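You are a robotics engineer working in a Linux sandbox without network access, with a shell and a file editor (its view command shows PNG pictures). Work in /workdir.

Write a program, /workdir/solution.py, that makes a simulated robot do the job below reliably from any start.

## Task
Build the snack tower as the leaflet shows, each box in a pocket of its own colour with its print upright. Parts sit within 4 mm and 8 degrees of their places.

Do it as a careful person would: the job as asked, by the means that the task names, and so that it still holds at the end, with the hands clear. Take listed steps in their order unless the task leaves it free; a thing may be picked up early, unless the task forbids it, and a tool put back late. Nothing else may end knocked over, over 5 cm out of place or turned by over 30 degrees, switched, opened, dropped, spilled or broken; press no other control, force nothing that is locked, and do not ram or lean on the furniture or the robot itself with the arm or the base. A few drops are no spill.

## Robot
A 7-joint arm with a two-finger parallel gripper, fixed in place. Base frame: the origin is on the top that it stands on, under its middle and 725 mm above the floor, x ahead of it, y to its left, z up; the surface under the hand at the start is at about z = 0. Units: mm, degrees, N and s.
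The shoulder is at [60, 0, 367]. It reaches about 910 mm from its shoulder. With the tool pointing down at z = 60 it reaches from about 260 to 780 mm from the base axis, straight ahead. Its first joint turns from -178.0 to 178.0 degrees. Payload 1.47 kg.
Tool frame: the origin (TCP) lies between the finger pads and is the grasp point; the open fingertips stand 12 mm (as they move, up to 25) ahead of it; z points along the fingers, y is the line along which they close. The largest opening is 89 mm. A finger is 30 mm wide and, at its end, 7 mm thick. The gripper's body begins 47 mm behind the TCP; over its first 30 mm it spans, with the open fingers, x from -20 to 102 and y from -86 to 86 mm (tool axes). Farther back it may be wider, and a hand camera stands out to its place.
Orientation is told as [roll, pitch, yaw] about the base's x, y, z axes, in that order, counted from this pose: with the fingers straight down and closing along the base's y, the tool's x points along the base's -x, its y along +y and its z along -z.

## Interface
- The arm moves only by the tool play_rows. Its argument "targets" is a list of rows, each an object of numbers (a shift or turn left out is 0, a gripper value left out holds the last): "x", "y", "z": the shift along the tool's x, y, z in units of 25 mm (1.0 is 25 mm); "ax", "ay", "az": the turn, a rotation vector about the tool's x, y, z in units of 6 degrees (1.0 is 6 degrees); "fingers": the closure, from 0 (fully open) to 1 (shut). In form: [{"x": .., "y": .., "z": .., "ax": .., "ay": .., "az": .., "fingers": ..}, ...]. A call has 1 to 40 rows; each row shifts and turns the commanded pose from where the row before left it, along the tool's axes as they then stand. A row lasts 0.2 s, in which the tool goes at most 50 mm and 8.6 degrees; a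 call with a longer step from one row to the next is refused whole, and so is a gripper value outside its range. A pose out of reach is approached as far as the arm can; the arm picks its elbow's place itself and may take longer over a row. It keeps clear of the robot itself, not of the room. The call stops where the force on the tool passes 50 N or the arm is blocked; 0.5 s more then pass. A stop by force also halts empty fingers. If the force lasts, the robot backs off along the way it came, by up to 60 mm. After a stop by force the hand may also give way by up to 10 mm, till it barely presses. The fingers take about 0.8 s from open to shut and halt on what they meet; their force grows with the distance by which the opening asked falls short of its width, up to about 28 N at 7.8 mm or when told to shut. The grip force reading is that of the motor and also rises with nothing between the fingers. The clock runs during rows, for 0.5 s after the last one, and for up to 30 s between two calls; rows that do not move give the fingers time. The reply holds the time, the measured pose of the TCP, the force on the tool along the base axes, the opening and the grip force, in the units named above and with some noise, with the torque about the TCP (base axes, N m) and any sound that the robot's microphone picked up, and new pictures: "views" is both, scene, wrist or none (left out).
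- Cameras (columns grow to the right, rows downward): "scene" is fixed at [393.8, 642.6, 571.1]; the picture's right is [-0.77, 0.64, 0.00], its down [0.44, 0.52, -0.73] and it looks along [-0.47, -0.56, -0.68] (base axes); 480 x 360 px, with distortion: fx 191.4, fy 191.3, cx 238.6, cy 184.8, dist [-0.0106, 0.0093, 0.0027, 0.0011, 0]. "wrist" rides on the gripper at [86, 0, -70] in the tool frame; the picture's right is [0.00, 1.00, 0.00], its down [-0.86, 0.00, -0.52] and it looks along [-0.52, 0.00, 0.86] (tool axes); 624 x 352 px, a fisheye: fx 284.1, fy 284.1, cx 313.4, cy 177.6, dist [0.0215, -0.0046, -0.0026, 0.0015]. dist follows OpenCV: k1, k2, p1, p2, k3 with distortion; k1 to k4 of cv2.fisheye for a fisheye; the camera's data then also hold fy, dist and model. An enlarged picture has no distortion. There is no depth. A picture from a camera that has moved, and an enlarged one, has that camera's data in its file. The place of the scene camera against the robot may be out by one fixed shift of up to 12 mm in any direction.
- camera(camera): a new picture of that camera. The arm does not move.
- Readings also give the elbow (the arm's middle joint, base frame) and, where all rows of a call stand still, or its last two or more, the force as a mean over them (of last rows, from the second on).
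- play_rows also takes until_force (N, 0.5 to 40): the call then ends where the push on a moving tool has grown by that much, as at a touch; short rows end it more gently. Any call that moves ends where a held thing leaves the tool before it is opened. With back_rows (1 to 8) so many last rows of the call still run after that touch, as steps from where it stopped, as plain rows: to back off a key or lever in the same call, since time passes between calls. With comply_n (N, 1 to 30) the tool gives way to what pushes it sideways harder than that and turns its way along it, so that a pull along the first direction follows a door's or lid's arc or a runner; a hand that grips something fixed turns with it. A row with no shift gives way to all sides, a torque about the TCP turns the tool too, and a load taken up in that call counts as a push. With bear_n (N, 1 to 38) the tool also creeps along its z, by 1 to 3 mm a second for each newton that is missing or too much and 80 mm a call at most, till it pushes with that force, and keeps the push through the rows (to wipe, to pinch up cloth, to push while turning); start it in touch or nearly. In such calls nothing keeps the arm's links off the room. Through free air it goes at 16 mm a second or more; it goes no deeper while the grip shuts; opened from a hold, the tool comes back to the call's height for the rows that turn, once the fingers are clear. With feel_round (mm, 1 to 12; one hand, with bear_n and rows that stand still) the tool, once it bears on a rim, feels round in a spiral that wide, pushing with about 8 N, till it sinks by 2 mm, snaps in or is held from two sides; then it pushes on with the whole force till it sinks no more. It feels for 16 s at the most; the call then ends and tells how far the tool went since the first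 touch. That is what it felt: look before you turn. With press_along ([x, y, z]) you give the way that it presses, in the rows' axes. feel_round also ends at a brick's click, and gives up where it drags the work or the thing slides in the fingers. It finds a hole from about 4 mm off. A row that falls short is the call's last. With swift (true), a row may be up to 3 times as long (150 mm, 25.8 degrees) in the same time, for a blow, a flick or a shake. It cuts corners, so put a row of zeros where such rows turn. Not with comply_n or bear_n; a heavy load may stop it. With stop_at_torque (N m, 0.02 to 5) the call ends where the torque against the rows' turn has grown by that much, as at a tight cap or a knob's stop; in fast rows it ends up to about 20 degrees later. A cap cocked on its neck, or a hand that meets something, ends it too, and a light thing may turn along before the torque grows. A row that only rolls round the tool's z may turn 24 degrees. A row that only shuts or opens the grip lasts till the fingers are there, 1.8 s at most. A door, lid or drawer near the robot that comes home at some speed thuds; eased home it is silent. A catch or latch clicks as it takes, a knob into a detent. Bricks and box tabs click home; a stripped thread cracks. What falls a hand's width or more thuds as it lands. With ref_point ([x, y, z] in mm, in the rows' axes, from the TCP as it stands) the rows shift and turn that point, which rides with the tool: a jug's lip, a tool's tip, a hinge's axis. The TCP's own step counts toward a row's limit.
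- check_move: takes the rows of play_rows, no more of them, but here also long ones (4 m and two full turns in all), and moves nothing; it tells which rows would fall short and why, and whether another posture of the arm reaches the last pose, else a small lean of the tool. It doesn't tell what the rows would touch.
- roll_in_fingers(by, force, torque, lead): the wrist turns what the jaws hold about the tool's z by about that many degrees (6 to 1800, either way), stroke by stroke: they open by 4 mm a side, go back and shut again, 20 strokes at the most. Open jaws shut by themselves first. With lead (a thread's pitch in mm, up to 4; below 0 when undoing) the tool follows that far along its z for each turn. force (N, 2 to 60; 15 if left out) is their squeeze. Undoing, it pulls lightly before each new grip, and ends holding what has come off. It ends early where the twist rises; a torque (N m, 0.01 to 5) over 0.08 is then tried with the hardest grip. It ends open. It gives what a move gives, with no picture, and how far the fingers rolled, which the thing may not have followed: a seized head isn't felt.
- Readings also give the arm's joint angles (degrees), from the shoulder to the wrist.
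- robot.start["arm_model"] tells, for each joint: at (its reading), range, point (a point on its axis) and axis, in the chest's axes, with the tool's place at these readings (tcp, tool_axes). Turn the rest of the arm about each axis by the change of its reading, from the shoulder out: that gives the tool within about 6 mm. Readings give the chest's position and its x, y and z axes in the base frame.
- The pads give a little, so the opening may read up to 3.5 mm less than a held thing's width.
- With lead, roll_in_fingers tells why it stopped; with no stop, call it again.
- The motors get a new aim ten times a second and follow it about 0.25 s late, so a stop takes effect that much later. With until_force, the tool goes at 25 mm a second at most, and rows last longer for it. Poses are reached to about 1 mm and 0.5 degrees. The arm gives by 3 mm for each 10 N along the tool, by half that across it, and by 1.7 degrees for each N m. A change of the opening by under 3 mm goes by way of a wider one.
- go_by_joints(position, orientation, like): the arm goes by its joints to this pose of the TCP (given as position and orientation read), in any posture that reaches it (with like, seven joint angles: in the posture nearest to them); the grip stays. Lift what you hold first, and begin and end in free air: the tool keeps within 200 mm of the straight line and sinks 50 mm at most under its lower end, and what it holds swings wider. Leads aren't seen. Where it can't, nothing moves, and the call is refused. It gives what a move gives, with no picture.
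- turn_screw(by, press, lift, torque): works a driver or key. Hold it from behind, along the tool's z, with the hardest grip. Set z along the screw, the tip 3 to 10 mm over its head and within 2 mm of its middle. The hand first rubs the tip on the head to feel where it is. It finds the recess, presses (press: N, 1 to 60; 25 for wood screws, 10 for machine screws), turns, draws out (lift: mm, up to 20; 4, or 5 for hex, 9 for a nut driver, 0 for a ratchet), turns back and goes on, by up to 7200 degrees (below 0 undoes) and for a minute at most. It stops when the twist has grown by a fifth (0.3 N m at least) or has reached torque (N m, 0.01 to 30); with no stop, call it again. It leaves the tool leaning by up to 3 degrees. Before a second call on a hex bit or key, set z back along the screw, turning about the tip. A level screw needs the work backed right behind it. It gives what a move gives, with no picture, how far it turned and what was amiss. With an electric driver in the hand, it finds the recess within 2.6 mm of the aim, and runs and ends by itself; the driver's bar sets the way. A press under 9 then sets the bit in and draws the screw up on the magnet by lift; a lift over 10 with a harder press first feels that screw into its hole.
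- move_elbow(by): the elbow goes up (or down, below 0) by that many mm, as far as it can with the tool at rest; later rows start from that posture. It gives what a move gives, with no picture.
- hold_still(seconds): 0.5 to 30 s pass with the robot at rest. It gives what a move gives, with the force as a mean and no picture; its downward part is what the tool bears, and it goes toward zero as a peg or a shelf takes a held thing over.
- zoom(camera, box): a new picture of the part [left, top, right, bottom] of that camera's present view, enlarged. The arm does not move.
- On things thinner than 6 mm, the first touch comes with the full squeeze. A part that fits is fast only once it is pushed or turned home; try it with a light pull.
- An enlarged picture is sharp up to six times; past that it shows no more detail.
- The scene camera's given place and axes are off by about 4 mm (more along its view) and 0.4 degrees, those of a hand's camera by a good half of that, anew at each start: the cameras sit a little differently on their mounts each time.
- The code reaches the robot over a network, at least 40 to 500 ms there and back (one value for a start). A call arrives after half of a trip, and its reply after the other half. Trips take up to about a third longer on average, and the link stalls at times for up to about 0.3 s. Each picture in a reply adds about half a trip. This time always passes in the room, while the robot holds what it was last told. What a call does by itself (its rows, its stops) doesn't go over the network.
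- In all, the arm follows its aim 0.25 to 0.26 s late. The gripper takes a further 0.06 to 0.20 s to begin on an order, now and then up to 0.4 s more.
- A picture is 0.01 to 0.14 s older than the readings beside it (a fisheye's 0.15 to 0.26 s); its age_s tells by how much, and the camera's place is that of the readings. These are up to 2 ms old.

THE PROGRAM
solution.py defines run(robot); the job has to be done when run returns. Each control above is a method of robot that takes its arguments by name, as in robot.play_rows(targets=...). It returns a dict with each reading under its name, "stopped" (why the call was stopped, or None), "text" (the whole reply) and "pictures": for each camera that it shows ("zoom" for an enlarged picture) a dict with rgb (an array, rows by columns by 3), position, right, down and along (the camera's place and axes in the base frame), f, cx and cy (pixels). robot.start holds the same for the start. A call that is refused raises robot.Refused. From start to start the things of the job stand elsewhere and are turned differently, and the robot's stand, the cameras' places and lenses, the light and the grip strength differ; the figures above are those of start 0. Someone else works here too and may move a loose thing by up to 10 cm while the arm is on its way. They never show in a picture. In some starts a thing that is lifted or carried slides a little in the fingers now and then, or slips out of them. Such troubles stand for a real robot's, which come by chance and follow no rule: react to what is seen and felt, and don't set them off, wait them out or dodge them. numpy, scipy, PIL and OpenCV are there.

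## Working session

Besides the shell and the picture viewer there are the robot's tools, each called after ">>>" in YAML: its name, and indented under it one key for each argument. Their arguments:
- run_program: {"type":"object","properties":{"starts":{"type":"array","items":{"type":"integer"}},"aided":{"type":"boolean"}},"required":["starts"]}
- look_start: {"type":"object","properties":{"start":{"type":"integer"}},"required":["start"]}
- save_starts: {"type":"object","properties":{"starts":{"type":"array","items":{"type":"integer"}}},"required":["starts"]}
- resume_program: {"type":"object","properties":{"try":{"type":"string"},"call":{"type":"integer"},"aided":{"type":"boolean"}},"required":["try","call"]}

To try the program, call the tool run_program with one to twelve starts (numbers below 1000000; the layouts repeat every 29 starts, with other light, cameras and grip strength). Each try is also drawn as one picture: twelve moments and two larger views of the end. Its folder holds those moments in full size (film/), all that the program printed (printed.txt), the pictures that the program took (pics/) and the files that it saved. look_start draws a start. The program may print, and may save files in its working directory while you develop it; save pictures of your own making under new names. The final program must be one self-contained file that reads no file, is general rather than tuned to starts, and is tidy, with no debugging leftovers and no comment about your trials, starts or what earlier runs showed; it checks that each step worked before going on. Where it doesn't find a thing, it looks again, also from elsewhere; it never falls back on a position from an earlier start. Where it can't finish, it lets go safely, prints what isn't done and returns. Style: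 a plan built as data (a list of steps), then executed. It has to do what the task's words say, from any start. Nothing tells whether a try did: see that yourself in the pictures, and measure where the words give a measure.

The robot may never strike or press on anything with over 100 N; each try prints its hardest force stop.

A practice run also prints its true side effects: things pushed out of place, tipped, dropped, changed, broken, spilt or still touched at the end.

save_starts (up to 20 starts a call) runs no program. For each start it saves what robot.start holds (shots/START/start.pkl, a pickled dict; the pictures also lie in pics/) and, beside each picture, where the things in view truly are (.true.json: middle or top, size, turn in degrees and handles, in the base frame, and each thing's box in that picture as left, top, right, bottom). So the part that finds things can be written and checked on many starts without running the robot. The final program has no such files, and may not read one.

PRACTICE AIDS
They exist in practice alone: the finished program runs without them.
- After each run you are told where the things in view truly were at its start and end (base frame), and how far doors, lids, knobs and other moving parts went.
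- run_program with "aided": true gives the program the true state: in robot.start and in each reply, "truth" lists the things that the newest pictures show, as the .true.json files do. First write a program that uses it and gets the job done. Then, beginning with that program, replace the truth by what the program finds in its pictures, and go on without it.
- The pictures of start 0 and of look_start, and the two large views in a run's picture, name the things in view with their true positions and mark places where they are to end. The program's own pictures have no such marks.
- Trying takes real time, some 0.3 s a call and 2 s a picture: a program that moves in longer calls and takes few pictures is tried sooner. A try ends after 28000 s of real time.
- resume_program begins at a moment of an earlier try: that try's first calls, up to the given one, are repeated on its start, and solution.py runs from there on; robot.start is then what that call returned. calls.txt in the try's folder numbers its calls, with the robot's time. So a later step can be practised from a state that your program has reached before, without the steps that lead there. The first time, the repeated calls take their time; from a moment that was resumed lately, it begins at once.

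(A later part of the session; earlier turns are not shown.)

```bash
cd /workdir; sed -n 271,503p src/p9*
```

```text
                    trial, share = other, other_share
        if share < 0.35:
            raise Trouble(f"the {thing.kind.name} can't be made out in the fingers")
        thing.pose, self.hold = trial.pose, inverse(self.arm.pose) @ trial.pose

    def carrier_pose(self, step, view):
        """Follows the tower as a whole, and returns just where the view shows the step's carrier."""
        carrier = self.world.all_of(step.carrier)[0]
        found = self.world.track(self.base, [view], trust((2, 2, 0.05), (0.05, 0.05, 2)))
        trial = Thing(carrier.kind, carrier.pose)
        share, count = fit(trial, [view], self.world.scenery(carrier), trust((0.8, 0.8, 0.05), (0.05, 0.05, 0.7)), reach=2.5)
        if (found is False and share < 0.7) or (share < 0.3 and count > 40):
            raise Shifted("the tower isn't as it was")
        return trial.pose

    def hold_over(self, goal_in, height):
        """Brings the held thing over its goal, which goal_in finds in a view; returns the tool's pose that would set it there."""
        for _ in range(3):
            view = self.eyes.shoot()
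            self.measure_hold(view)
            tool = goal_in(view) @ inverse(self.hold)
            if hand_gaps(self.world.obstacles(self.held), tool[None], self.held_width + SPARE / 2)[0] < -1:
                raise Trouble("the hand has no room, as the part lies in it")
            rise = self.arm.pose[2, 3] - tool[2, 3]
            level = shift(z=max(rise, height)) @ tool
            settled = rise < height + 12 and within(level, self.arm.pose, 3, 2.5)
            if rise > height + 12:
                self.go(level, "lining up", pitch=15)
                self.go(shift(z=height + 6) @ tool, "lowering", pitch=10, until_force=5)
            else:
                self.go(shift(z=height) @ tool, "lining up", pitch=10)
            if settled:
                break
        self.arm.settle(shift(z=height) @ tool)
        return tool

    def lower(self, tool, force=3):
        """Lowers the held thing gently till it touches; returns how far short of that pose of the tool it stopped."""
        self.arm.line(shift(z=tool[2, 3] - self.arm.pose[2, 3] - 3.5) @ self.arm.aim, pitch=2, until_force=force)
        self.check_grip()
        return self.arm.pose[2, 3] - tool[2, 3]

    def push_home(self, tool, depth, probes):
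        """Lowers the held thing into a seat of this depth; tells whether it is down.

        Where it meets the rim, it is raised and tried a little aside, first toward where the rim pushes it.
        """
        axes = (tool @ self.hold)[:3, :2]
        untried, aside = [axes @ point for point in PROBES], np.zeros(3)
        short = self.lower(tool)
        for _ in range(probes):
            if short <= depth - 7:
                break
            lead = aside / 2 + np.clip(self.arm.reply["force"], -1.5, 1.5) * (1, 1, 0)
            aside = untried.pop(np.argmin(norm(untried - lead)))
            over = shift(*aside + (short + 3) * UP) @ tool
            self.go(shift(z=3) @ self.arm.aim, "raising")
            self.arm.line(over)
            self.arm.settle(over)
            short = self.lower(tool)
        if 1.5 < short <= depth - 7:
            short = self.lower(tool, 10)
        return short < 6

    def let_go(self):
        arm, thing = self.arm, self.held
        thing.pose, self.held = arm.pose @ self.hold, None
        arm.fingers(gape(self.held_width))
        back = self.planner.way_out(arm.q, -arm.pose[:3, 2], 50, self.world.obstacles(thing), arm.opening, left=thing.solids)
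        distance = 60 if back is None else apart(arm.chain.forward(back[None])[0][0], arm.pose)[0]
        self.go(arm.aim @ shift(z=-distance), "drawing back", pitch=12)

    def insert(self, step, goal):
        """Puts the held thing into its seat, and looks whether it sits there."""
        thing, carrier = self.held, self.world.all_of(step.carrier)[0]
        seat = inverse(carrier.pose) @ goal
        for probes in (5, 10, len(PROBES)):
            tool = self.hold_over(lambda view: self.carrier_pose(step, view) @ seat, step.depth + 5)
            if self.push_home(tool, step.depth, probes):
                break
            self.go(shift(z=step.depth + 10 + tool[2, 3] - self.arm.pose[2, 3]) @ self.arm.aim, "backing out", pitch=10)
        else:
            raise Trouble(f"the {thing.kind.name} doesn't go in")
        self.let_go()
        self.note_seated(thing, carrier.pose @ seat, carrier)
        view = self.eyes.shoot()
        goal = self.carrier_pose(step, view) @ seat
        if self.world.track(thing, [view], trust((1.5, 1.5, 1), 2)) is False or not self.sits(thing, goal):
            raise self.lost(thing, "doesn't seem to sit right")
        self.note_seated(thing, carrier.pose @ seat, carrier)

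    def set_down(self, goal):
        thing = self.held
        self.lower(self.hold_over(lambda view: goal, 8))
        self.let_go()
        thing.pose, thing.leans = self.world.laid_down(thing), False

    def put_away(self):
        """Frees the hand: sets what it holds on a free place, or else lowers it where it is."""
        thing = self.held
        try:
            self.lift()
            grasp = Grasps(*[inverse(self.hold)[None], np.array([self.held_width])] * 2, np.zeros(1))
            goals = sum(self.planner.asides(thing), [])
            move = self.planner.cheapest(thing, grasp, goals, widely=True) if goals else None
            if move:
                self.carry_to(move.to_set)
                self.set_down(move.goal)
        except Missing:
            raise
        except Trouble as trouble:
            print(f"  {trouble}")
        if self.held:
            self.check_grip()
            self.arm.line(shift(z=-lowest(thing.solids) - 3) @ self.arm.aim, pitch=4, until_force=3)
            self.let_go()
            raise self.lost(thing, "had to be let go")

    # ------------------------------------------------------------ the steps

    def next_part(self, step):
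        """A stray thing that lies on the tower, else the step's loose part that is easiest to get at.

        If that part has failed more than once, a neighbour that may be in its way comes first.
        """
        loose = [thing for thing in self.world.things if thing.kind in GRIPS and not thing.carrier]

        def neighbour(thing):
            gaps = [(clearance(other.solids, thing.middle[None, None], np.zeros(1), 100)[0], other) for other in loose if other is not thing]
            return min(gaps, key=lambda pair: pair[0], default=(100, None))

        on_tower = [thing for thing in loose if norm((thing.middle - self.base.middle)[:2]) < 95]
        parts = on_tower or [thing for thing in loose if thing.kind is step.kind]
        part = min(parts, key=lambda thing: (thing.failures, tilt_of(thing.pose) > 20, -neighbour(thing)[0]), default=None)
        if part and part.failures > 1:
            gap, other = neighbour(part)
            if gap < 80 and other.failures < part.failures - 1:
                return other
        return part

    def move(self, thing, step=None):
        """Puts the thing into a seat of the step if that can be done, else where it is better placed."""
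        thing.failures += 1
        self.examine(thing)
        seats = self.seat_goals(step, thing) if step else []
        move = self.planner.transfer(thing, [seats] + self.planner.asides(thing), self.spurned)
        if move is None:
            raise Trouble(f"the {thing.kind.name} can't be taken")
        self.spurned.append(move.entry)
        self.take(thing, move)
        self.carry_to(move.to_set)
        if any(move.goal is seat for seat, _ in seats):
            self.insert(step, move.goal)
            self.spurned = []
        else:
            self.set_down(move.goal)
            thing.failures = 0
            self.spurned.pop()

    def advance(self, step):
        """Gets one move further with the step."""
        thing = self.next_part(step)
        if thing is None:
            return self.search_everywhere(step.kind)
        self.move(thing, step if thing.kind is step.kind else None)
        if not self.unfinished():
            self.look_over_tower()

    def attempt(self, action, *details):
        """Does the action; after trouble, gets the hand free and the picture of the table true again."""
        try:
            action(*details)
        except (Trouble, self.arm.robot.Refused) as trouble:
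            self.recover(trouble)

    def recover(self, trouble):
        for _ in range(3):
            print(f"  {trouble}")
            try:
                if self.held:
                    self.put_away()
                if isinstance(trouble, Missing):
                    self.search_near(trouble.place)
                if isinstance(trouble, Shifted):
                    self.look_over_tower()
                return
            except Trouble as further:
                trouble = further

    def look_over_tower(self):
        """Looks at the tower from three sides; parts that have left their seats count as loose again."""
        self.arm.fingers(OPEN)
        middle = self.base.middle + 70 * UP
        views = [view for bearing in (70, 180, 290)
                 for view in self.view_of(middle, 340, looking(-way_up(yaw_of(self.world.table) + bearing, 50)), 160)]
        self.take_stock(views)

    def unfinished(self):
        return [step for step in PLAN if sum(bool(thing.carrier) for thing in self.world.all_of(step.kind)) < len(step.seats)]

    def build(self):
        """Works on the first unfinished step till none is left or one has failed too often."""
        turns_left = {step.text: 2 * len(step.seats) + MISHAPS for step in PLAN}
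        while self.unfinished():
            step = self.unfinished()[0]
            turns_left[step.text] -= 1
            if turns_left[step.text] < 0:
                return
            self.attempt(self.advance, step)


class Missing(Trouble):
    """A thing isn't where it should be."""

    def __init__(self, text, place):
        super().__init__(text)
        self.place = place


class Shifted(Trouble):
    """The tower doesn't look as it should."""


def run(robot):
    builder = Builder(robot)
    try:
        builder.get_to_know_the_table()
    except Trouble as trouble:
        print(f"Nothing is built: {trouble}.")
        return
    builder.build()
    for step in PLAN:
        print(("NOT DONE: " if any(step is left for left in builder.unfinished()) else "done: ") + step.text)
```

```bash
cd /workdir; cat dev/log.py dev/inject.py dev/lib.py dev/v.py dev/l.sh dev/s.sh dev/ed.py
```

```text
# ======== development logging only
import pickle, traceback, os
_L = open('log.txt', 'w'); _S = dict(n=0, truth=None, pending=None, B=None, t0=time.time())
def _log(*a):
    B = _S['B']; print(f"[{B.arm.reply['clock']:.0f}s v{_S['n']}]", *a, file=_L, flush=True)
def _r(x, n=1): return np.round(np.asarray(x, float), n).tolist()
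def _err(th):
    T = [t for t in (_S['truth'] or []) if t['name'] == th.kind.name]
    if not T: return ''
    t = min(T, key=lambda t: norm(np.array(t['centre']) - th.middle)); per = 360 / th.kind.fold
    return f" ERR{_r(th.middle - t['centre'])} tilt{float(tilt_of(th.pose)):.1f}/{t['tilt']} yaw{(yaw_of(th.pose) - t['yaw'] + per / 2) % per - per / 2:.1f}"
def _desc(th): return f"{th.kind.name[:6]}{_r(th.middle, 0)}t{float(tilt_of(th.pose)):.0f}{'L' if th.leans else ''}"
def _flush():
    if _S['pending'] is None: return
    n, v = _S['pending']; _S['pending'] = None; W = _S['B'].world
    im = np.clip(v.raw[..., ::-1] * 1.3, 0, 255).astype(np.uint8).copy()
    if W:
        for th in W.things:
            px, d = v.project(th.middle)
            if d < 0 or not v.shows(px, -200) or th.kind in FIXTURES: continue
            P = carry(th.pose, contour_of(th, v, W.solids(th), float(max(1, 4 * d / v.f))).points); uv, d = v.project(P)
            for u in uv[(d > 5) & v.shows(uv, 0)]: im[int(round(u[1])), int(round(u[0]))] = (0, 255, 255)
    cv2.putText(im, str(n), (4, 20), 0, .7, (0, 255, 255), 2); cv2.imwrite(f'v{n:03d}.jpg', im, [1, 88])
class _Robot:
    def __init__(s, r): s.r = r; s.start = r.start; s.Refused = r.Refused
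    def __getattr__(s, name):
        def call(**k):
            _flush()
            if time.time() - _S['t0'] > 4500: raise RuntimeError('dev cutoff')
            try: out = getattr(s.r, name)(**k)
            except s.Refused as e: _log('  REFUSED', name, e, _r(k.get('like', []), 0), _r(np.degrees(_S['B'].arm.q), 0)); raise
            if name == 'zoom': _S['truth'] = out.get('truth'); _S.setdefault('all', []).append(_S['truth'])
            elif out.get('stopped') and _S['B'] and 'as much as was asked' not in out['stopped']: _log('  STOP', name, out['stopped'][:110], _r(out['force']), _r(out['position']))
            elif out.get('stopped') and _S['B'] and k.get('until_force', 0) == 5: _log('  touch', _r(out['force']), _r(out['position']))
            if name == 'go_by_joints' and np.abs(np.array(out['joint angles']) - k['like']).max() > 6: _log('  JOINTS', _r(out['joint angles'], 0), 'like', _r(k['like'], 0))
            if 'thud' in out.get('text', '') or 'clatter' in out.get('text', ''): _log('  SOUND', [l for l in out['text'].split('\n') if 'thud' in l or 'clatter' in l][0][:120])
            return out
        return call
def _wrap(cls, name, after, before=None):
    f = getattr(cls, name)
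    def g(self, *a, **k):
        t = time.process_time(); pre = before(self, *a) if before else None
        out = f(self, *a, **k); _S['dt'] = time.process_time() - t; _S['pre'] = pre; after(self, out, *a); return out
    setattr(cls, name, g)
def _state():
    B = _S['B']; W = B.world
    return dict(table=W.table, things=[(t.kind.name, t.pose, t.leans, W.things.index(t.carrier) if t.carrier in W.things else None) for t in W.things], gains=B.eyes.lens.gains, error=B.eyes.lens.error, q=B.arm.q, width=B.arm.width, hold=B.hold, held=W.things.index(B.held) if B.held in W.things else None) if W else {}
_views = []
def _shot(self, v, *a):
    _S['n'] += 1; _S['pending'] = (_S['n'], v)
    p = v.reported
    pickle.dump(dict(rgb=cv2.imencode('.jpg', v.raw, [1, 97, cv2.IMWRITE_JPEG_SAMPLING_FACTOR, cv2.IMWRITE_JPEG_SAMPLING_FACTOR_444])[1], position=p[:3, 3], right=p[:3, 0], down=p[:3, 1], along=p[:3, 2], f=v.f, cx=v.centre[0], cy=v.centre[1], truth=_S['truth'], tool=self.arm.pose, width=self.arm.width, state=_state()), open(f"p{_S['n']:03d}.pkl", 'wb'))
_wrap(Eyes, 'shoot', _shot)
_fit = fit
def fit(*a, **k):
    _S['fit'] = _fit(*a, **k); return _S['fit']
_wrap(World, 'best_sighting', lambda s, o, *a: setattr(s, 'last', o))
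_wrap(World, 'discover', lambda s, o, kind, *a: _log('discover', kind.name, _desc(s.last.thing) if o else 'FAIL ' + _desc(s.last.thing), _r(s.last[1:], 2), f"{_S['dt']:.1f}s"))
_wrap(World, 'track', lambda s, o, th, *a: _log('  track', _desc(th), o, _r(_S['fit'], 2), 'moved', _r(apart(_S['pre'], th.pose)), _err(th)), lambda s, th, *a: th.pose.copy())
_wrap(World, 'print_side', lambda s, o, *a: _log('  print', _r(o, 3)))
_wrap(World, 'forget', lambda s, o, th: _log('forget', _desc(th)))
_wrap(Builder, 'calibrate', lambda s, o, *a: _log('lens', _r(s.eyes.lens.error[:3, 3], 2), _r(np.degrees(rotvec_of(s.eyes.lens.error)), 2), _r(s.eyes.lens.gains, 2), _r(_S['fit'], 2), 'table', _r(s.world.table[:2, 3]), _r(yaw_of(s.world.table))))
def _mv(s, m, th, *a):
    if m is None: return _log('PLAN none', _desc(th), f"{_S['dt']:.1f}s")
    _log('PLAN', _desc(th), f"cost {m.cost:.1f} w{m.width:.0f} lean {180 - tilt_of(th.pose @ m.grasp):.0f}/{180 - tilt_of(m.goal @ m.grasp):.0f} to {_r(m.goal[:3, 3], 0)} t{float(tilt_of(m.goal)):.0f} {_S['dt']:.1f}s")
_wrap(Planner, 'transfer', _mv)
def _mh(s, o, v):
    d = s.hold @ shift(z=s.held.kind.half[2]); p = _S['pre'] @ shift(z=s.held.kind.half[2])
    _log('  hold', _r(_S['fit'], 2), 'd', _r(d[:3, 3] - p[:3, 3]), _r(np.degrees(rotvec_of(d @ inverse(p)))), 'w', s.arm.width, _err(s.held))
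_wrap(Builder, 'measure_hold', _mh, lambda s, v: s.hold.copy())
_wrap(Builder, 'lower', lambda s, o, tool, *a: _log('  lower short', _r(o), 'off', _r(s.arm.pose[:2, 3] - tool[:2, 3]), 'F', _r(s.arm.reply['force'])))
_wrap(Builder, 'carrier_pose', lambda s, o, step, v: _log('  carrier', _r(_S['fit'], 2), 'd', _r(apart(o, s.world.all_of(step.carrier)[0].pose)), _err(Thing(step.carrier, o))))
_wrap(World, 'find_again', lambda s, o, th, *a: _log('FIND_AGAIN', _desc(th), _r(apart(_S['pre'], th.pose)), _err(th)), lambda s, th, *a: th.pose.copy())
_wrap(Router, 'find', lambda s, o, *a: (o is None or _S['dt'] > 6) and _log('  route', 'NOWAY' if o is None else len(o), f"{_S['dt']:.1f}s"))
_rec = Builder.recover
def _recover(s, trouble): _log('TROUBLE', trouble); return _rec(s, trouble)
Builder.recover = _recover
_init = Builder.__init__
def _binit(s, robot): _init(s, robot); _S['B'] = s
Builder.__init__ = _binit
_run = run
_print = print
def print(*a, **k):
    if k: _print(*a, **k)
    elif str(a[0]).startswith(('NOT', 'Noth')): _L.write(a[0] + '\n'); _print(a[0][:22])
_tr = {}
def _final():
    B = _S['B']; T = {}
    for t in _S.get('all', [])[-3:]:
        for x in t or []: T[(x['name'], tuple(x['centre']))] = x
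    T = list(T.values()); base = [t for t in T if t['name'] == 'tower base']
    if not base: return
    F = shift(*base[-1]['centre'][:2]) @ turn('z', base[-1]['yaw']); out = []
    for step in PLAN:
        up = {BASE: 0, POST: 12, TIER: 96}[step.carrier]
        for seat in step.seats:
            c = (F @ shift(z=up) @ seat @ shift(z=step.kind.half[2]))[:3, 3]
            near = [t for t in T if t['name'] == step.kind.name and norm(t['centre'] - c) < 30]
            out.append(step.kind.name[:3] + (f"{norm((near[-1]['centre'] - c)[:2]):.1f}/{near[-1]['centre'][2] - c[2]:.0f}/{near[-1]['tilt']}" if near else '?'))
    _log('FINAL', ' '.join(out))
def run(robot):
    try: _run(_Robot(robot))
    except Exception:
        _L.write(traceback.format_exc()); raise
    finally:
        _flush(); _final(); _log('END real', round(time.time() - _S['t0']), 'cpu', round(time.process_time())); pickle.dump(_state(), open('end.pkl', 'wb'))


# ======== development only: let go of the carried thing now and then
_rng = np.random.default_rng(int(time.time() * 1e6) % 2 ** 31); _S['drops'] = 0
_travel = Arm.travel
def _travel2(s, zones, goal, load=None, risk=None):
    B = _S['B']
    if load is None or _S['drops'] >= 3 or _rng.uniform() > {POST: .3, TIER: .3, FLOWER: .3}.get(B.held.kind, .13): return _travel(s, zones, goal, load, risk)
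    way = Router(s, zones, goal, load, risk).find()
    if way is None: raise Trouble('no clear way')
    L = np.r_[0, np.cumsum(norm(np.diff(way, axis=0)))]; u = min(_rng.uniform(0, 1.3), 1) * L[-1]
    for q, l in zip(way[1:], L[1:]):
        if l < u: s.swing(q)
    s.swing(np.array([np.interp(u, L, np.array(way)[:, k]) for k in range(7)]))
    w = s.opening; s.fingers(min(w + 8, OPEN)); s.fingers(w - SQUEEZE); s.opening = w; _S['drops'] += 1
    _log('TROUBLE-INJECT', B.held.kind.name, _r(u / L[-1], 2), _r((s.pose @ B.hold)[:3, 3], 0))
    raise Trouble('injected')
Arm.travel = _travel2
import glob,json,os,sys,pickle,time
for _f in sorted(glob.glob('/workdir/src/p*.py')): exec(compile(open(_f).read(),_f,'exec'))
KINDS={k.name:k for k in (RED_BOX,BLUE_BOX,GREEN_BOX,BASE,POST,TIER,FLOWER)}
def loadpic(f):
    f=os.path.splitext(f)[0]; j=json.load(open(f+'.json')); j['rgb']=cv2.imread(f+'.png')[...,::-1].copy(); return j
def loadview(f,lens,opening=OPEN):
    v=View(loadpic(f),lens); v.hand=placed(finger_solids(opening)+PALM[:1],v.reported@inverse(MOUNT)); v.name=f; return v
def truth(s):
    T={}
    for c in ('scene','wrist'):
        for t in json.load(open(f'/workdir/shots/{s%29}/pics/000_{c}.true.json'))['things']: T[(t['name'],tuple(t['centre']))]=t
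    return list(T.values())
def true_thing(t):
    k=KINDS[t['name']]; c=t['centre']
    return Thing(k,shift(c[0],c[1],c[2]-k.half[2])@turn('z',t['yaw']))
def draw(v,things,others=(),scale=1,gain=1.3,im=None,all_edges=False):
    if im is None: im=cv2.resize(np.clip(v.raw[...,::-1]*gain,0,255).astype(np.uint8),None,fx=scale,fy=scale,interpolation=cv2.INTER_CUBIC)
    for th in things:
        oth=[s for o in things if o is not th for s in o.solids]+list(others)
        pitch=float(max(1,4*norm(th.middle-v.eye)/v.f/scale))
        P=np.vstack([edges_of(s,v.eye,pitch)[0] for s in th.solids]) if all_edges else carry(th.pose,contour_of(th,v,oth,pitch).points)
        uv,d=v.project(P)
        for u in ((uv[(d>5)&v.shows(uv,0)]+.5)*scale-.5): cv2.circle(im,(int(round(u[0])),int(round(u[1]))),1 if all_edges else 0,(255,0,255) if all_edges else (0,255,255),-1)
    return im
def sheet(ims,cols,path='/tmp/m.png',size=None):
    if size: ims=[cv2.resize(i,(size,int(size*i.shape[0]/i.shape[1])),interpolation=cv2.INTER_AREA) for i in ims]
    h=max(i.shape[0] for i in ims); w=max(i.shape[1] for i in ims); M=np.zeros((-(-len(ims)//cols)*h,cols*w,3),np.uint8)
    for k,i in enumerate(ims): M[k//cols*h:k//cols*h+i.shape[0],k%cols*w:k%cols*w+i.shape[1]]=i
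    cv2.imwrite(path,M)
np.set_printoptions(precision=2,suppress=True,linewidth=170)
def load_data(path):
    D=pickle.load(open(path,'rb')); lens=Lens(); out={'table':D['table'],'lens':lens}
    for k in D:
        if not isinstance(D[k],list): continue
        out[k]=[]
        for p in D[k]:
            p=dict(p); p['rgb']=cv2.imdecode(p['rgb'],1); v=View(p,lens)
            v.hand=placed(finger_solids(p.get('width',OPEN))+PALM[:1],v.reported@inverse(MOUNT)); v.truth=p.get('truth'); v.tool=p.get('tool'); out[k].append(v)
    return out
def show(v,gain=1.3,scale=1): return draw(v,[],gain=gain,scale=scale)
def compare(things,T,verbose=False):
    """errors of found things against truth list"""
    out=[]
    for t in T:
        if t['name'] not in KINDS: continue
        c=np.array(t['centre']); same=[th for th in things if th.kind.name==t['name']]
        if not same: out.append(f"MISSING {t['name']} {c}"); continue
        th=min(same,key=lambda th:norm(th.middle-c)); d=norm(th.middle-c); tl=float(tilt_of(th.pose)); tl=min(tl,180-tl) if th.kind in BOXES else tl
        per=360/th.kind.fold; dy=(yaw_of(th.pose)-t['yaw']+per/2)%per-per/2 if t['tilt']<10 else 0
        if verbose or d>4 or abs(tl-t['tilt'])>4 or abs(dy)>6: out.append(f"{t['name']} {c} d={th.middle-c} tilt {tl:.0f}/{t['tilt']} dyaw {dy:.1f}")
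    return out
KINDS.update({k.name:k for k in FIXTURES}); ALLKINDS=dict(KINDS)
for k in FIXTURES: del KINDS[k.name]
def world_from(st):
    W=World(st['table']); W.things=[Thing(ALLKINDS[n],p) for n,p,*_ in st['things']]
    for th,(n,p,l,c) in zip(W.things,st['things']): th.leans=l; th.carrier=None if c is None else W.things[c]
    return W
def load_p(run,n,lens=None):
    p=pickle.load(open(f'{run}/p{n:03d}.pkl','rb')); p['rgb']=cv2.imdecode(p['rgb'],1); st=p['state']
    if lens is None:
        lens=Lens()
        if st: lens.gains,lens.error=st['gains'],st['error']
    v=View(p,lens); v.hand=placed(finger_solids(p['width'])+PALM[:1],v.reported@inverse(MOUNT)); v.state=st; v.truth=p['truth']; v.tool=p['tool']; return v
class FakeRobot:
    def __init__(s,n): s.start=pickle.load(open(f'/workdir/shots/{n%29}/start.pkl','rb'))

_bs=World.best_sighting
def _bs2(s,*a): s.last=_bs(s,*a); return s.last
World.best_sighting=_bs2
# usage: v.py run n n n ... -> /tmp/m.png
import sys,cv2,numpy as np,glob
run=sys.argv[1]; ns=[]
for a in sys.argv[2:]:
    if '/' in a or 'start' in a: run=a
    elif '-' in a: x,y=map(int,a.split('-')); ns+=[(run,n) for n in range(x,y+1)]
    else: ns.append((run,int(a)))
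ims=[cv2.imread(glob.glob(f'/workdir/runs/*{r}')[-1]+f'/v{n:03d}.jpg') for r,n in ns]
cols=min(len(ims),3 if len(ims)<=6 else 4); s=520 if cols<=3 else 400
ims=[cv2.resize(i,(s,s),interpolation=cv2.INTER_AREA) for i in ims]
M=np.zeros((-(-len(ims)//cols)*s,cols*s,3),np.uint8)
for k,i in enumerate(ims): M[k//cols*s:k//cols*s+s,k%cols*s:k%cols*s+s]=i
cv2.imwrite('/tmp/m.png',M)
#!/bin/bash
# l.sh run from to [width]
grep -av "JOINTS\|REFUSED\|  print" /workdir/runs/$1/log.txt | awk -v a=$2 -v b=$3 '{if (match($0,/ v[0-9]+\]/)) {n=substr($0,RSTART+2,RLENGTH-3)+0; if (n>=a && n<=b) print}}' | sed 's/; the commanded.*//; s/\.0\b//g; s/^\[[0-9]*s /[/' | cut -c1-${4:-150}
#!/bin/bash
# summary of a batch: s.sh 011
for d in /workdir/runs/$1_start*; do echo "== ${d##*/} $(tail -1 $d/log.txt)"; grep -a 'TROUBLE\|FINAL\|NOT DONE\|Noth\|Error\|STOP\|FAIL\|PLAN none\|NOWAY\|FIND_AG' $d/log.txt | grep -v 'STOP.*left the tool\|discover.*FAIL' | sed 's/; the commanded.*//; s/TROUBLE the/T/' | cut -c1-${2:-230} | awk '{k=$0; sub(/^\[[^]]*\]/,"",k); if (c[k]++<2) print}' | head -${3:-14}; done
def sub(p,a,b):
    import glob
    p=glob.glob('/workdir/src/'+p+'*')[0]; s=open(p).read(); assert s.count(a)==1,(p,s.count(a),a); open(p,'w').write(s.replace(a,b))
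def between_(p,a,b,new):
    import glob
    p=glob.glob('/workdir/src/'+p+'*')[0]; s=open(p).read(); assert s.count(a)==1,(p,s.count(a),a); i=s.index(a); j=s.index(b,i) if b else len(s); open(p,'w').write(s[:i]+new+s[j:])
```

```bash
cd /workdir; dev/l.sh 016_start41 50 100 | cut -c1-220
```

```text
[v50]   hold [1, 64] d [1.7, -1.1, -0.9] [-0.5, -2.1, 0.2] w 39.4  ERR[1.4, 1.5, -1.1] tilt2.2/0 yaw0.5
[v51]   hold [1, 64] d [-0.4, -0.2, -0.3] [0.1, -0.5, 0.1] w 39.4  ERR[1.1, 2, -0.5] tilt0.6/2 yaw-0.1
[v51]   lower short 0 off [0.5, -0.3] F [-0.6, 1, 0.3]
[v52]   track red wa[37, 472, 40]t0 True [1, 96] moved [0, 0]  ERR[-0.2, 1, 0] tilt0/0 yaw-0.5
[v52] PLAN red wa[37, 472, 40]t0 cost 0.8 w18 lean 15/15 to [191, 183, 12] t0 0.3s
[v53]   track red wa[36, 472, 40]t0 True [1, 96] moved [0.4, 0]  ERR[-0.6, 0.8, 0] tilt0/0 yaw-0.6
[v54]   hold [0.96, 49] d [0.2, -0.2, 0.3] [-0.5, 0.1, -0.4] w 17.6  ERR[0.2, 1.1, -0.5] tilt0.3/0 yaw0.3
[v54]   track tower [260, 183, 19]t0 True [0.9, 366] moved [0.4, 0.2]  ERR[-0.3, 1.1, 0.2] tilt0.1/0 yaw-0.3
[v54]   carrier [0.9, 254] d [0.1, 0.1]  ERR[-0.3, 1, 0.2] tilt0.1/0 yaw-0.2
[v55]   hold [0.94, 50] d [-0.1, -0.1, -1.1] [0.2, 0.1, 0.9] w 17.6  ERR[0, 0.5, 0.6] tilt0.4/0 yaw-0.1
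[v55]   track tower [260, 183, 19]t0 True [0.9, 328] moved [0, 0]  ERR[-0.3, 1.1, 0.2] tilt0.1/0 yaw-0.3
[v55]   carrier [0.94, 229] d [0.1, 0]  ERR[-0.3, 1.1, 0.2] tilt0.1/0 yaw-0.2
[v55]   lower short 0.5 off [0.2, -0.2] F [0.3, 0.6, 0.6]
[v56]   track tower [260, 183, 19]t0 True [0.88, 378] moved [0.1, 0]  ERR[-0.3, 1.2, 0.2] tilt0.1/0 yaw-0.2
[v56]   carrier [0.91, 247] d [0, 0.1]  ERR[-0.2, 1.2, 0.2] tilt0.1/0 yaw-0.1
[v56]   track red wa[192, 184, 52]t0 True [0.9, 48] moved [0.4, 0.4]  ERR[-0.2, 1.6, 0.2] tilt0.5/0 yaw-0.4
[v57]   track blue w[261, 325, 40]t0 True [1, 62] moved [0.2, 0.6]  ERR[0.1, -0.2, -0] tilt0/0 yaw0.1
[v57] PLAN blue w[261, 325, 40]t0 cost 0.6 w18 lean 0/0 to [308, 231, 12] t0 0.6s
[v58]   track blue w[261, 326, 40]t0 True [0.99, 84] moved [0.7, 0.5]  ERR[0.3, 0.5, -0] tilt0/0 yaw-0.3
[v58] TROUBLE-INJECT blue wafer box 0.99 [308, 233, 111]
[v58] TROUBLE injected
[v58] forget blue w[308, 234, 182]t1
[v61]   track tower [260, 182, 19]t0 True [0.65, 1332] moved [1, 0.1]  ERR[-0.2, 0.2, 0.2] tilt0.1/0 yaw-0.1
[v61] discover blue wafer box FAIL blue w[303, 198, 45]t34L [0.35, 134.21, 0.16] 2.1s
[v61] discover blue wafer box FAIL blue w[281, 189, 54]t117L [0.39, 197.17, 0.19] 4.3s
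[v62]   track blue w[352, 454, 48]t0 True [1, 62] moved [0.1, 0]  ERR[0.1, 0.1, 0.2] tilt0/0 yaw0.3
[v62] PLAN blue w[352, 454, 48]t0 cost 0.8 w18 lean 0/0 to [308, 230, 12] t0 0.5s
[v63]   track blue w[353, 455, 48]t0 True [0.99, 84] moved [0.7, 0]  ERR[0.6, 0.6, 0.2] tilt0/0 yaw0.3
[v64]   hold [0.97, 66] d [-0.2, 0.4, 0.2] [-0.4, -0.7, 0.4] w 17.3  ERR[0.3, -0.5, 0.1] tilt0.9/0 yaw-0.8
[v64]   track tower [259, 182, 19]t0 True [0.71, 439] moved [0.5, 0]  ERR[-0.7, 0.3, 0.2] tilt0.1/0 yaw-0.1
[v64]   carrier [0.82, 308] d [0, 0]  ERR[-0.7, 0.3, 0.2] tilt0.1/0 yaw-0.1
[v64]   touch [1.8, 2.2, 1.1] [308.9, 231.6, 134.5]
[v64] TROUBLE lowering: stopped in row 7: the force on the tool changed by as much as was asked
[v65]   hold [1, 71] d [0.4, -0.9, -0.7] [0.3, 0.5, -1.9] w 17.3  ERR[0.6, -0.5, 0] tilt0.7/1 yaw0.8
[v66]   hold [1, 70] d [0.1, -0, 0.2] [0.2, 0.2, 0.3] w 17.3  ERR[0.3, -0.6, 0.2] tilt0.5/0 yaw1
[v66]   lower short 0.3 off [-0.1, -0.3] F [-1.3, 0, 1]
[v67]   track blue w[155, 675, 40]t0 True [1, 62] moved [0.2, 0.1]  ERR[0.2, -0.6, -0] tilt0/0 yaw0.6
[v67] PLAN blue w[155, 675, 40]t0 cost 1.4 w18 lean 15/15 to [307, 134, 12] t0 0.4s
[v68]   track blue w[155, 675, 40]t0 True [1, 96] moved [0.3, 0.2]  ERR[-0, -0.7, -0] tilt0/0 yaw0.8
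[v69]   hold [0.99, 58] d [1.3, -0.5, -0.7] [-0.3, 1.1, -1.3] w 17.3  ERR[0.8, 0.8, 0.4] tilt1.1/0 yaw0.8
[v69]   track tower [259, 183, 19]t0 True [0.74, 453] moved [0.4, 0.2]  ERR[0.2, 0.8, 0.2] tilt0.1/0 yaw0
[v69]   carrier [0.81, 308] d [0.1, 0.2]  ERR[0.1, 0.8, 0.2] tilt0.1/0 yaw-0.1
[v70]   hold [0.97, 35] d [-0.5, 0.2, -0.4] [0.1, -0, 0.1] w 17.3  ERR[0.2, 0.8, 0] tilt0.1/1 yaw0.6
[v70]   track tower [259, 183, 19]t0 True [0.69, 330] moved [0.2, 0]  ERR[0.2, 0.9, 0.2] tilt0.1/0 yaw0.1
[v70]   carrier [0.79, 218] d [0.1, 0.1]  ERR[0.2, 1, 0.2] tilt0.1/0 yaw-0
[v70]   lower short 0.6 off [0.1, 0.5] F [-0.4, -0.4, 1]
[v71]   track tower [259, 183, 19]t0 True [0.75, 371] moved [0.2, 0]  ERR[0.1, 0.8, 0.2] tilt0.1/0 yaw0.1
[v71]   carrier [0.8, 231] d [0, 0.2]  ERR[0.1, 0.9, 0.2] tilt0.1/0 yaw-0.1
[v71]   track blue w[307, 135, 53]t0 True [1, 42] moved [0.6, 0.5]  ERR[0.7, 1.1, 0.5] tilt0.1/0 yaw0.7
[v72]   track blue w[254, 539, 48]t0 True [1, 62] moved [0.2, 0.4]  ERR[-0.2, 0.3, -0] tilt0/0 yaw0.2
[v72] PLAN blue w[254, 539, 48]t0 cost 0.8 w18 lean 15/15 to [307, 231, 12] t0 0.5s
[v73]   track blue w[254, 540, 48]t0 True [1, 34] moved [0.6, 0.1]  ERR[-0.4, 0.8, -0] tilt0/0 yaw0.1
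[v74]   hold [0.95, 34] d [-0.2, 0.5, -1.7] [0.1, 0.1, 0.6] w 17.5  ERR[-0.9, -0, 1.1] tilt0.2/1 yaw-0.5
[v74]   track tower [259, 182, 19]t0 True [0.71, 381] moved [0.9, 0.3]  ERR[0.1, -0.1, 0.2] tilt0.1/0 yaw-0.2
[v74]   carrier [0.84, 250] d [0, 0.3]  ERR[0.1, -0.1, 0.2] tilt0.1/0 yaw0.1
[v74]   touch [0.3, 0.2, 1.1] [311.2, 228.4, 130.6]
[v74] TROUBLE lowering: stopped in row 7: the force on the tool changed by as much as was asked
[v75]   hold [1, 34] d [-0.4, -0.7, 0.1] [0.1, 0.1, -1.6] w 17.5  ERR[0.2, 0.4, -0] tilt0.2/0 yaw1.5
[v76]   hold [1, 34] d [-0.4, 0, 0.8] [0.2, 0, 0.3] w 17.5  ERR[0.4, 0.1, 0.1] tilt0.1/0 yaw1
[v76]   lower short 0.5 off [0.2, -0.1] F [0.1, -0.8, 1.7]
[v77]   track blue w[35, 473, 40]t0 True [1, 96] moved [0, 0]  ERR[-0.1, -0.1, 0] tilt0/0 yaw0.4
[v77] PLAN blue w[35, 473, 40]t0 cost 0.7 w18 lean 0/0 to [307, 230, 12] t0 0.4s
[v78]   track blue w[35, 473, 40]t0 True [1, 84] moved [0.6, 0.1]  ERR[0.4, -0.5, 0] tilt0/0 yaw0.5
[v79]   hold [0.98, 64] d [0, -0, -0] [-0.1, -0.6, -0.1] w 17.5  ERR[1.1, -1, -1.3] tilt0.9/0 yaw0.1
[v79]   track tower [259, 182, 19]t0 True [0.7, 434] moved [0.3, 0.1]  ERR[-0.2, -0.2, 0.1] tilt0/0 yaw-0.1
[v79]   carrier [0.81, 284] d [0, 0.1]  ERR[-0.2, -0.2, 0.1] tilt0/0 yaw-0
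[v79]   touch [0.3, 0.3, 0] [307.7, 230.4, 134.4]
[v79] TROUBLE lowering: stopped in row 7: the force on the tool changed by as much as was asked
[v79] TROUBLE-INJECT blue wafer box 0.22 [299, 332, 127]
[v79] forget blue w[296, 329, 167]t5
[v82]   track tower [258, 181, 19]t0 True [0.66, 1276] moved [0.8, 0.1]  ERR[0.4, 0.1, 0.1] tilt0/0 yaw-0.2
[v82] discover blue wafer box blue w[324, 363, 19]t77L [0.92, 5216.75, 0.83] 1.2s
[v82] discover blue wafer box FAIL blue w[269, 192, 38]t72L [0.2, 293.23, 0.44] 2.4s
[v82] discover blue wafer box FAIL blue w[269, 192, 38]t72L [0.2, 293.23, 0.44] 4.0s
[v83]   track blue w[324, 363, 20]t77L True [1, 42] moved [0.3, 0.4]  ERR[0.2, 0.1, -0] tilt76.5/77 yaw0.3
[v84]   track blue w[324, 364, 20]t77L True [1, 75] moved [0.3, 0.8]  ERR[-0.4, 0.5, 0.1] tilt76.8/77 yaw0.1
[v84] PLAN blue w[324, 364, 20]t77L cost 5.5 w40 lean 18/60 to [307, 229, 12] t0 1.0s
[v85]   track blue w[325, 363, 20]t77L True [1, 84] moved [1.2, 0.5]  ERR[0.5, 0.1, -0.1] tilt76.8/77 yaw0.2
[v86]   hold [1, 64] d [2.3, -0.7, -0.4] [0.1, -1.4, 0.2] w 39.7  ERR[0.1, 2, -0.8] tilt1.7/1 yaw-0
[v86]   track tower [259, 183, 19]t0 True [0.65, 206] moved [1.9, 0]  ERR[1, 1.9, 0.1] tilt0/0 yaw-0.2
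[v86]   carrier [0.71, 115] d [0.1, 0]  ERR[1, 1.9, 0.1] tilt0/0 yaw-0.2
[v86]   touch [0.1, 0.3, 0.3] [325.7, 248.4, 129.6]
[v86] TROUBLE lowering: stopped in row 7: the force on the tool changed by as much as was asked
[v87]   hold [1, 64] d [0.1, -0.2, -0.1] [0.2, -1, 0.1] w 39.7  ERR[1.4, 1.4, -0.8] tilt1.2/1 yaw0.6
[v88]   hold [1, 64] d [0.2, -0.1, -0.3] [0.1, -0.3, 0.1] w 39.7  ERR[1.1, 1.7, -0.8] tilt0.2/2 yaw0
[v88]   lower short -0.1 off [0.3, 0.8] F [-0.5, 0.2, 0.7]
[v89]   track blue w[418, 264, 40]t0 True [1, 62] moved [0, 0]  ERR[-0, 0.3, 0] tilt0/0 yaw0.3
[v89] PLAN blue w[418, 264, 40]t0 cost 0.8 w18 lean 0/0 to [307, 231, 12] t0 0.4s
[v90]   track blue w[418, 264, 40]t0 True [1, 76] moved [0.6, 0]  ERR[-0.1, -0.3, 0] tilt0/0 yaw0.3
[v91]   hold [0.88, 68] d [0.1, -0.6, 0.5] [-0, 0.1, -1.9] w 17.5  ERR[0.4, -0, -0.7] tilt0.3/0 yaw1.5
[v91]   track tower [258, 181, 19]t0 True [0.7, 436] moved [1.9, 0.1]  ERR[0.2, 0.1, 0.1] tilt0/0 yaw-0.1
[v91]   carrier [0.81, 282] d [0, 0.1]  ERR[0.2, 0.1, 0.1] tilt0/0 yaw-0
[v91]   touch [1.5, 1.8, 0.3] [307.3, 230.6, 142.6]
[v91] TROUBLE lowering: stopped in row 7: the force on the tool changed by as much as was asked
[v92]   hold [1, 70] d [0.6, 0.2, -0.5] [-0.4, 0.2, 0.7] w 17.5  ERR[-0.2, 0.1, -0.2] tilt0.4/0 yaw1.4
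[v93]   hold [1, 70] d [0, 0.2, -0.3] [0.1, -0.1, 0.7] w 17.5  ERR[0.2, 0.5, 0.4] tilt0.1/0 yaw0.3
[v93]   lower short 0.3 off [-0.1, 0.6] F [-0.5, -0.1, -0.5]
[v94]   track blue w[36, 473, 40]t0 True [1, 62] moved [0, 0]  ERR[0.3, -0.3, 0] tilt0/0 yaw0.2
[v94] PLAN blue w[36, 473, 40]t0 cost 1 w18 lean 0/0 to [307, 229, 12] t0 0.3s
[v95]   track blue w[36, 473, 40]t0 True [1, 74] moved [0.5, 0.6]  ERR[0, 0.1, 0] tilt0/0 yaw-0.5
[v96]   hold [0.96, 66] d [-0.4, 1.2, -0.7] [-0.2, -0.3, 0.7] w 17.6  ERR[0.4, -0.4, 0.1] tilt0.5/0 yaw-1
[v96]   track tower [258, 181, 19]t0 True [0.74, 436] moved [0.1, 0]  ERR[0.2, -0, 0.1] tilt0/0 yaw-0.1
[v96]   carrier [0.83, 284] d [0, 0.2]  ERR[0.3, -0, 0.1] tilt0/0 yaw0
[v96]   touch [0, 0.7, 1.1] [307.8, 230.6, 145.6]
[v96] TROUBLE lowering: stopped in row 7: the force on the tool changed by as much as was asked
[v96]   SOUND heard: thud
[v96] TROUBLE-INJECT blue wafer box 0.87 [3, 508, 106]
[v96] forget blue w[2, 502, 146]t7
[v99]   track tower [259, 180, 19]t0 True [0.75, 164] moved [1.3, 0.1]  ERR[1.4, -0.6, 0.1] tilt0/0 yaw-0.3
[v99] discover blue wafer box blue w[-20, 564, 20]t90 [0.94, 5033.83, 0.85] 1.1s
[v99] discover blue wafer box FAIL blue w[-181, 259, 9]t90 [0.09, 0, 0] 1.9s
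[v99] discover blue wafer box FAIL blue w[-181, 259, 9]t90 [0.09, 0, 0] 3.7s
[v100]   track blue w[-19, 565, 20]t90 True [1, 76] moved [0.2, 0]  ERR[0.5, 0.5, -0] tilt90/90 yaw-75
```

```bash
cd /workdir; python3 dev/v.py 016_start41 59 60 61 64 69 70 80 81
```

```text
(no output)
```

View /tmp/m.png

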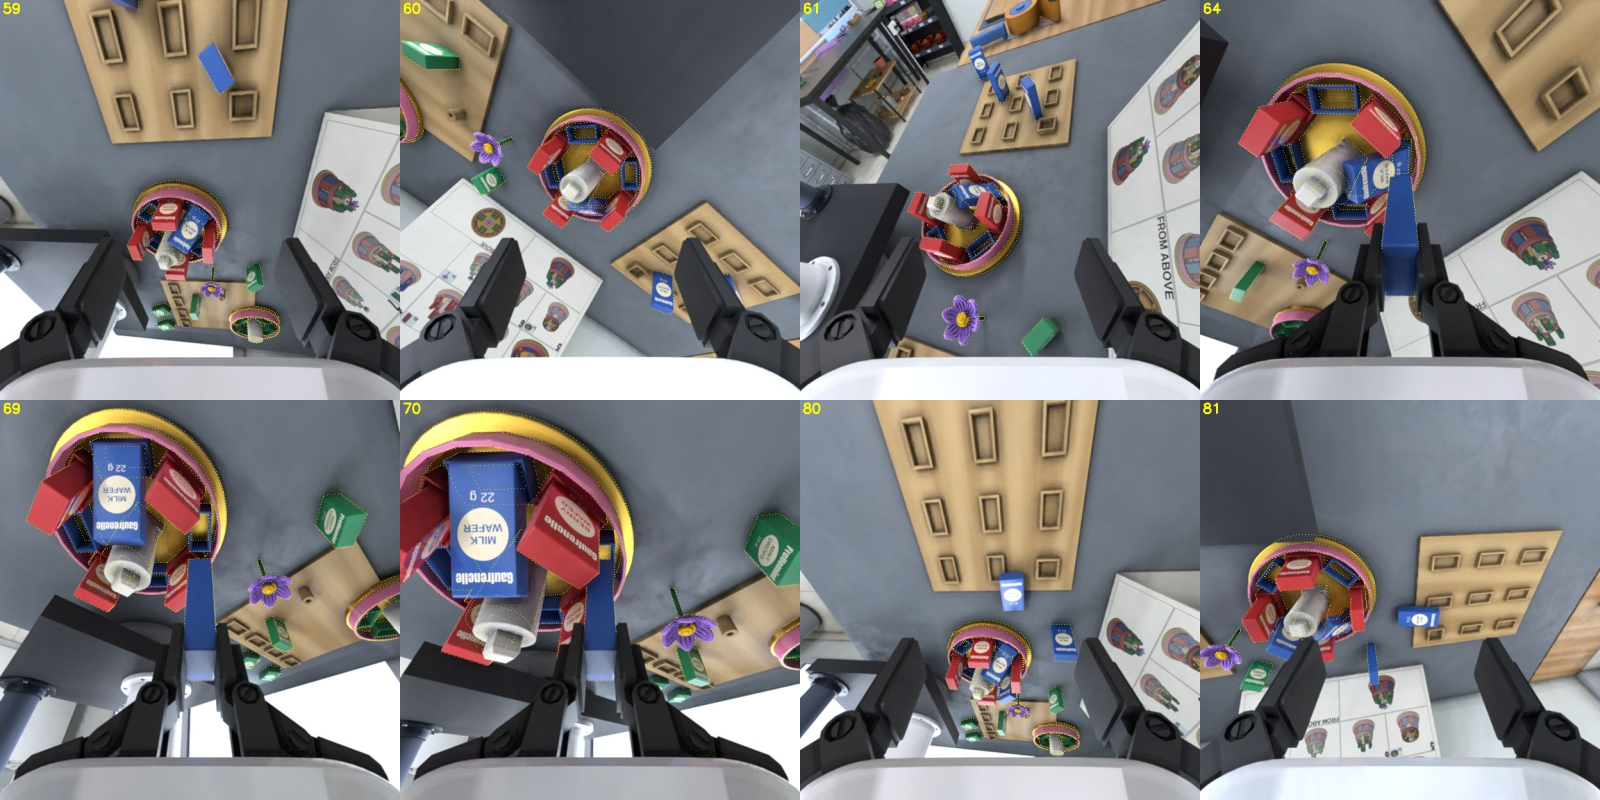

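```bash
cd /workdir; cat dev/holds.py; ls runs | sed 's/_start.*//' | sort | uniq -c; du -sh runs; df -h . | tail -1; python3 dev/v.py 016_start36 119 120 121 012_start17 43 014_start21 42 016_start40 71 014_start5 18
```

```text
import re,glob,sys,numpy as np
R=[]
for f in sorted(sum((glob.glob(f'/workdir/runs/{b}_start*/log.txt') for b in sys.argv[1:]),[])):
    kind=None
    for l in open(f,errors='ignore'):
        m=re.search(r'PLAN (...).* w(\d+) lean (\d+)/(\d+)',l)
        if m: kind=(m[1],int(m[2]),int(m[4]))
        m=re.search(r'v(\d+)\]   hold \[(.*?), (.*?)\] d \[(.*?)\] \[(.*?)\] w (\S+)  ERR\[(.*?)\] tilt(.*?)/(\S+) yaw(\S+)',l)
        if m: R.append((f.split('/')[-2],int(m[1]),kind,float(m[2]),float(m[3]),np.array(eval(m[4])),np.array(eval(m[5])),np.array(eval(m[7])),float(m[8]),float(m[9]),float(m[10])))
print(len(R))
for k in ('cen','red','blu','upp','gre','flo'):
  for narrow in (1,0):
    r=[x for x in R if x[2][0]==k and (x[2][1]==18)==narrow and np.linalg.norm(x[7])<3]
    if r: print(k,narrow,len(r),'share',np.percentile([x[3] for x in r],[0,1,5,25,50]).round(2),'count',np.percentile([x[4] for x in r],[0,5,50]))
print('big moves'); 
for x in R:
    if np.linalg.norm(x[7])>=3 or np.linalg.norm(x[5])>5: print(x[0][1:3]+x[0][9:],x[1],*x[2],x[3],int(x[4]),'d',x[5].round().astype(int),x[6].round().astype(int),'ERR',x[7].round().astype(int),x[8],x[9])
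      1 002
      1 004
      1 005
      1 006
      4 007
      3 008
      2 009
      1 010
      8 011
     12 012
      1 013
     12 014
     12 015
     12 016
5.3G	runs
/dev/vda        252G  6.9G   75G   9% /
```

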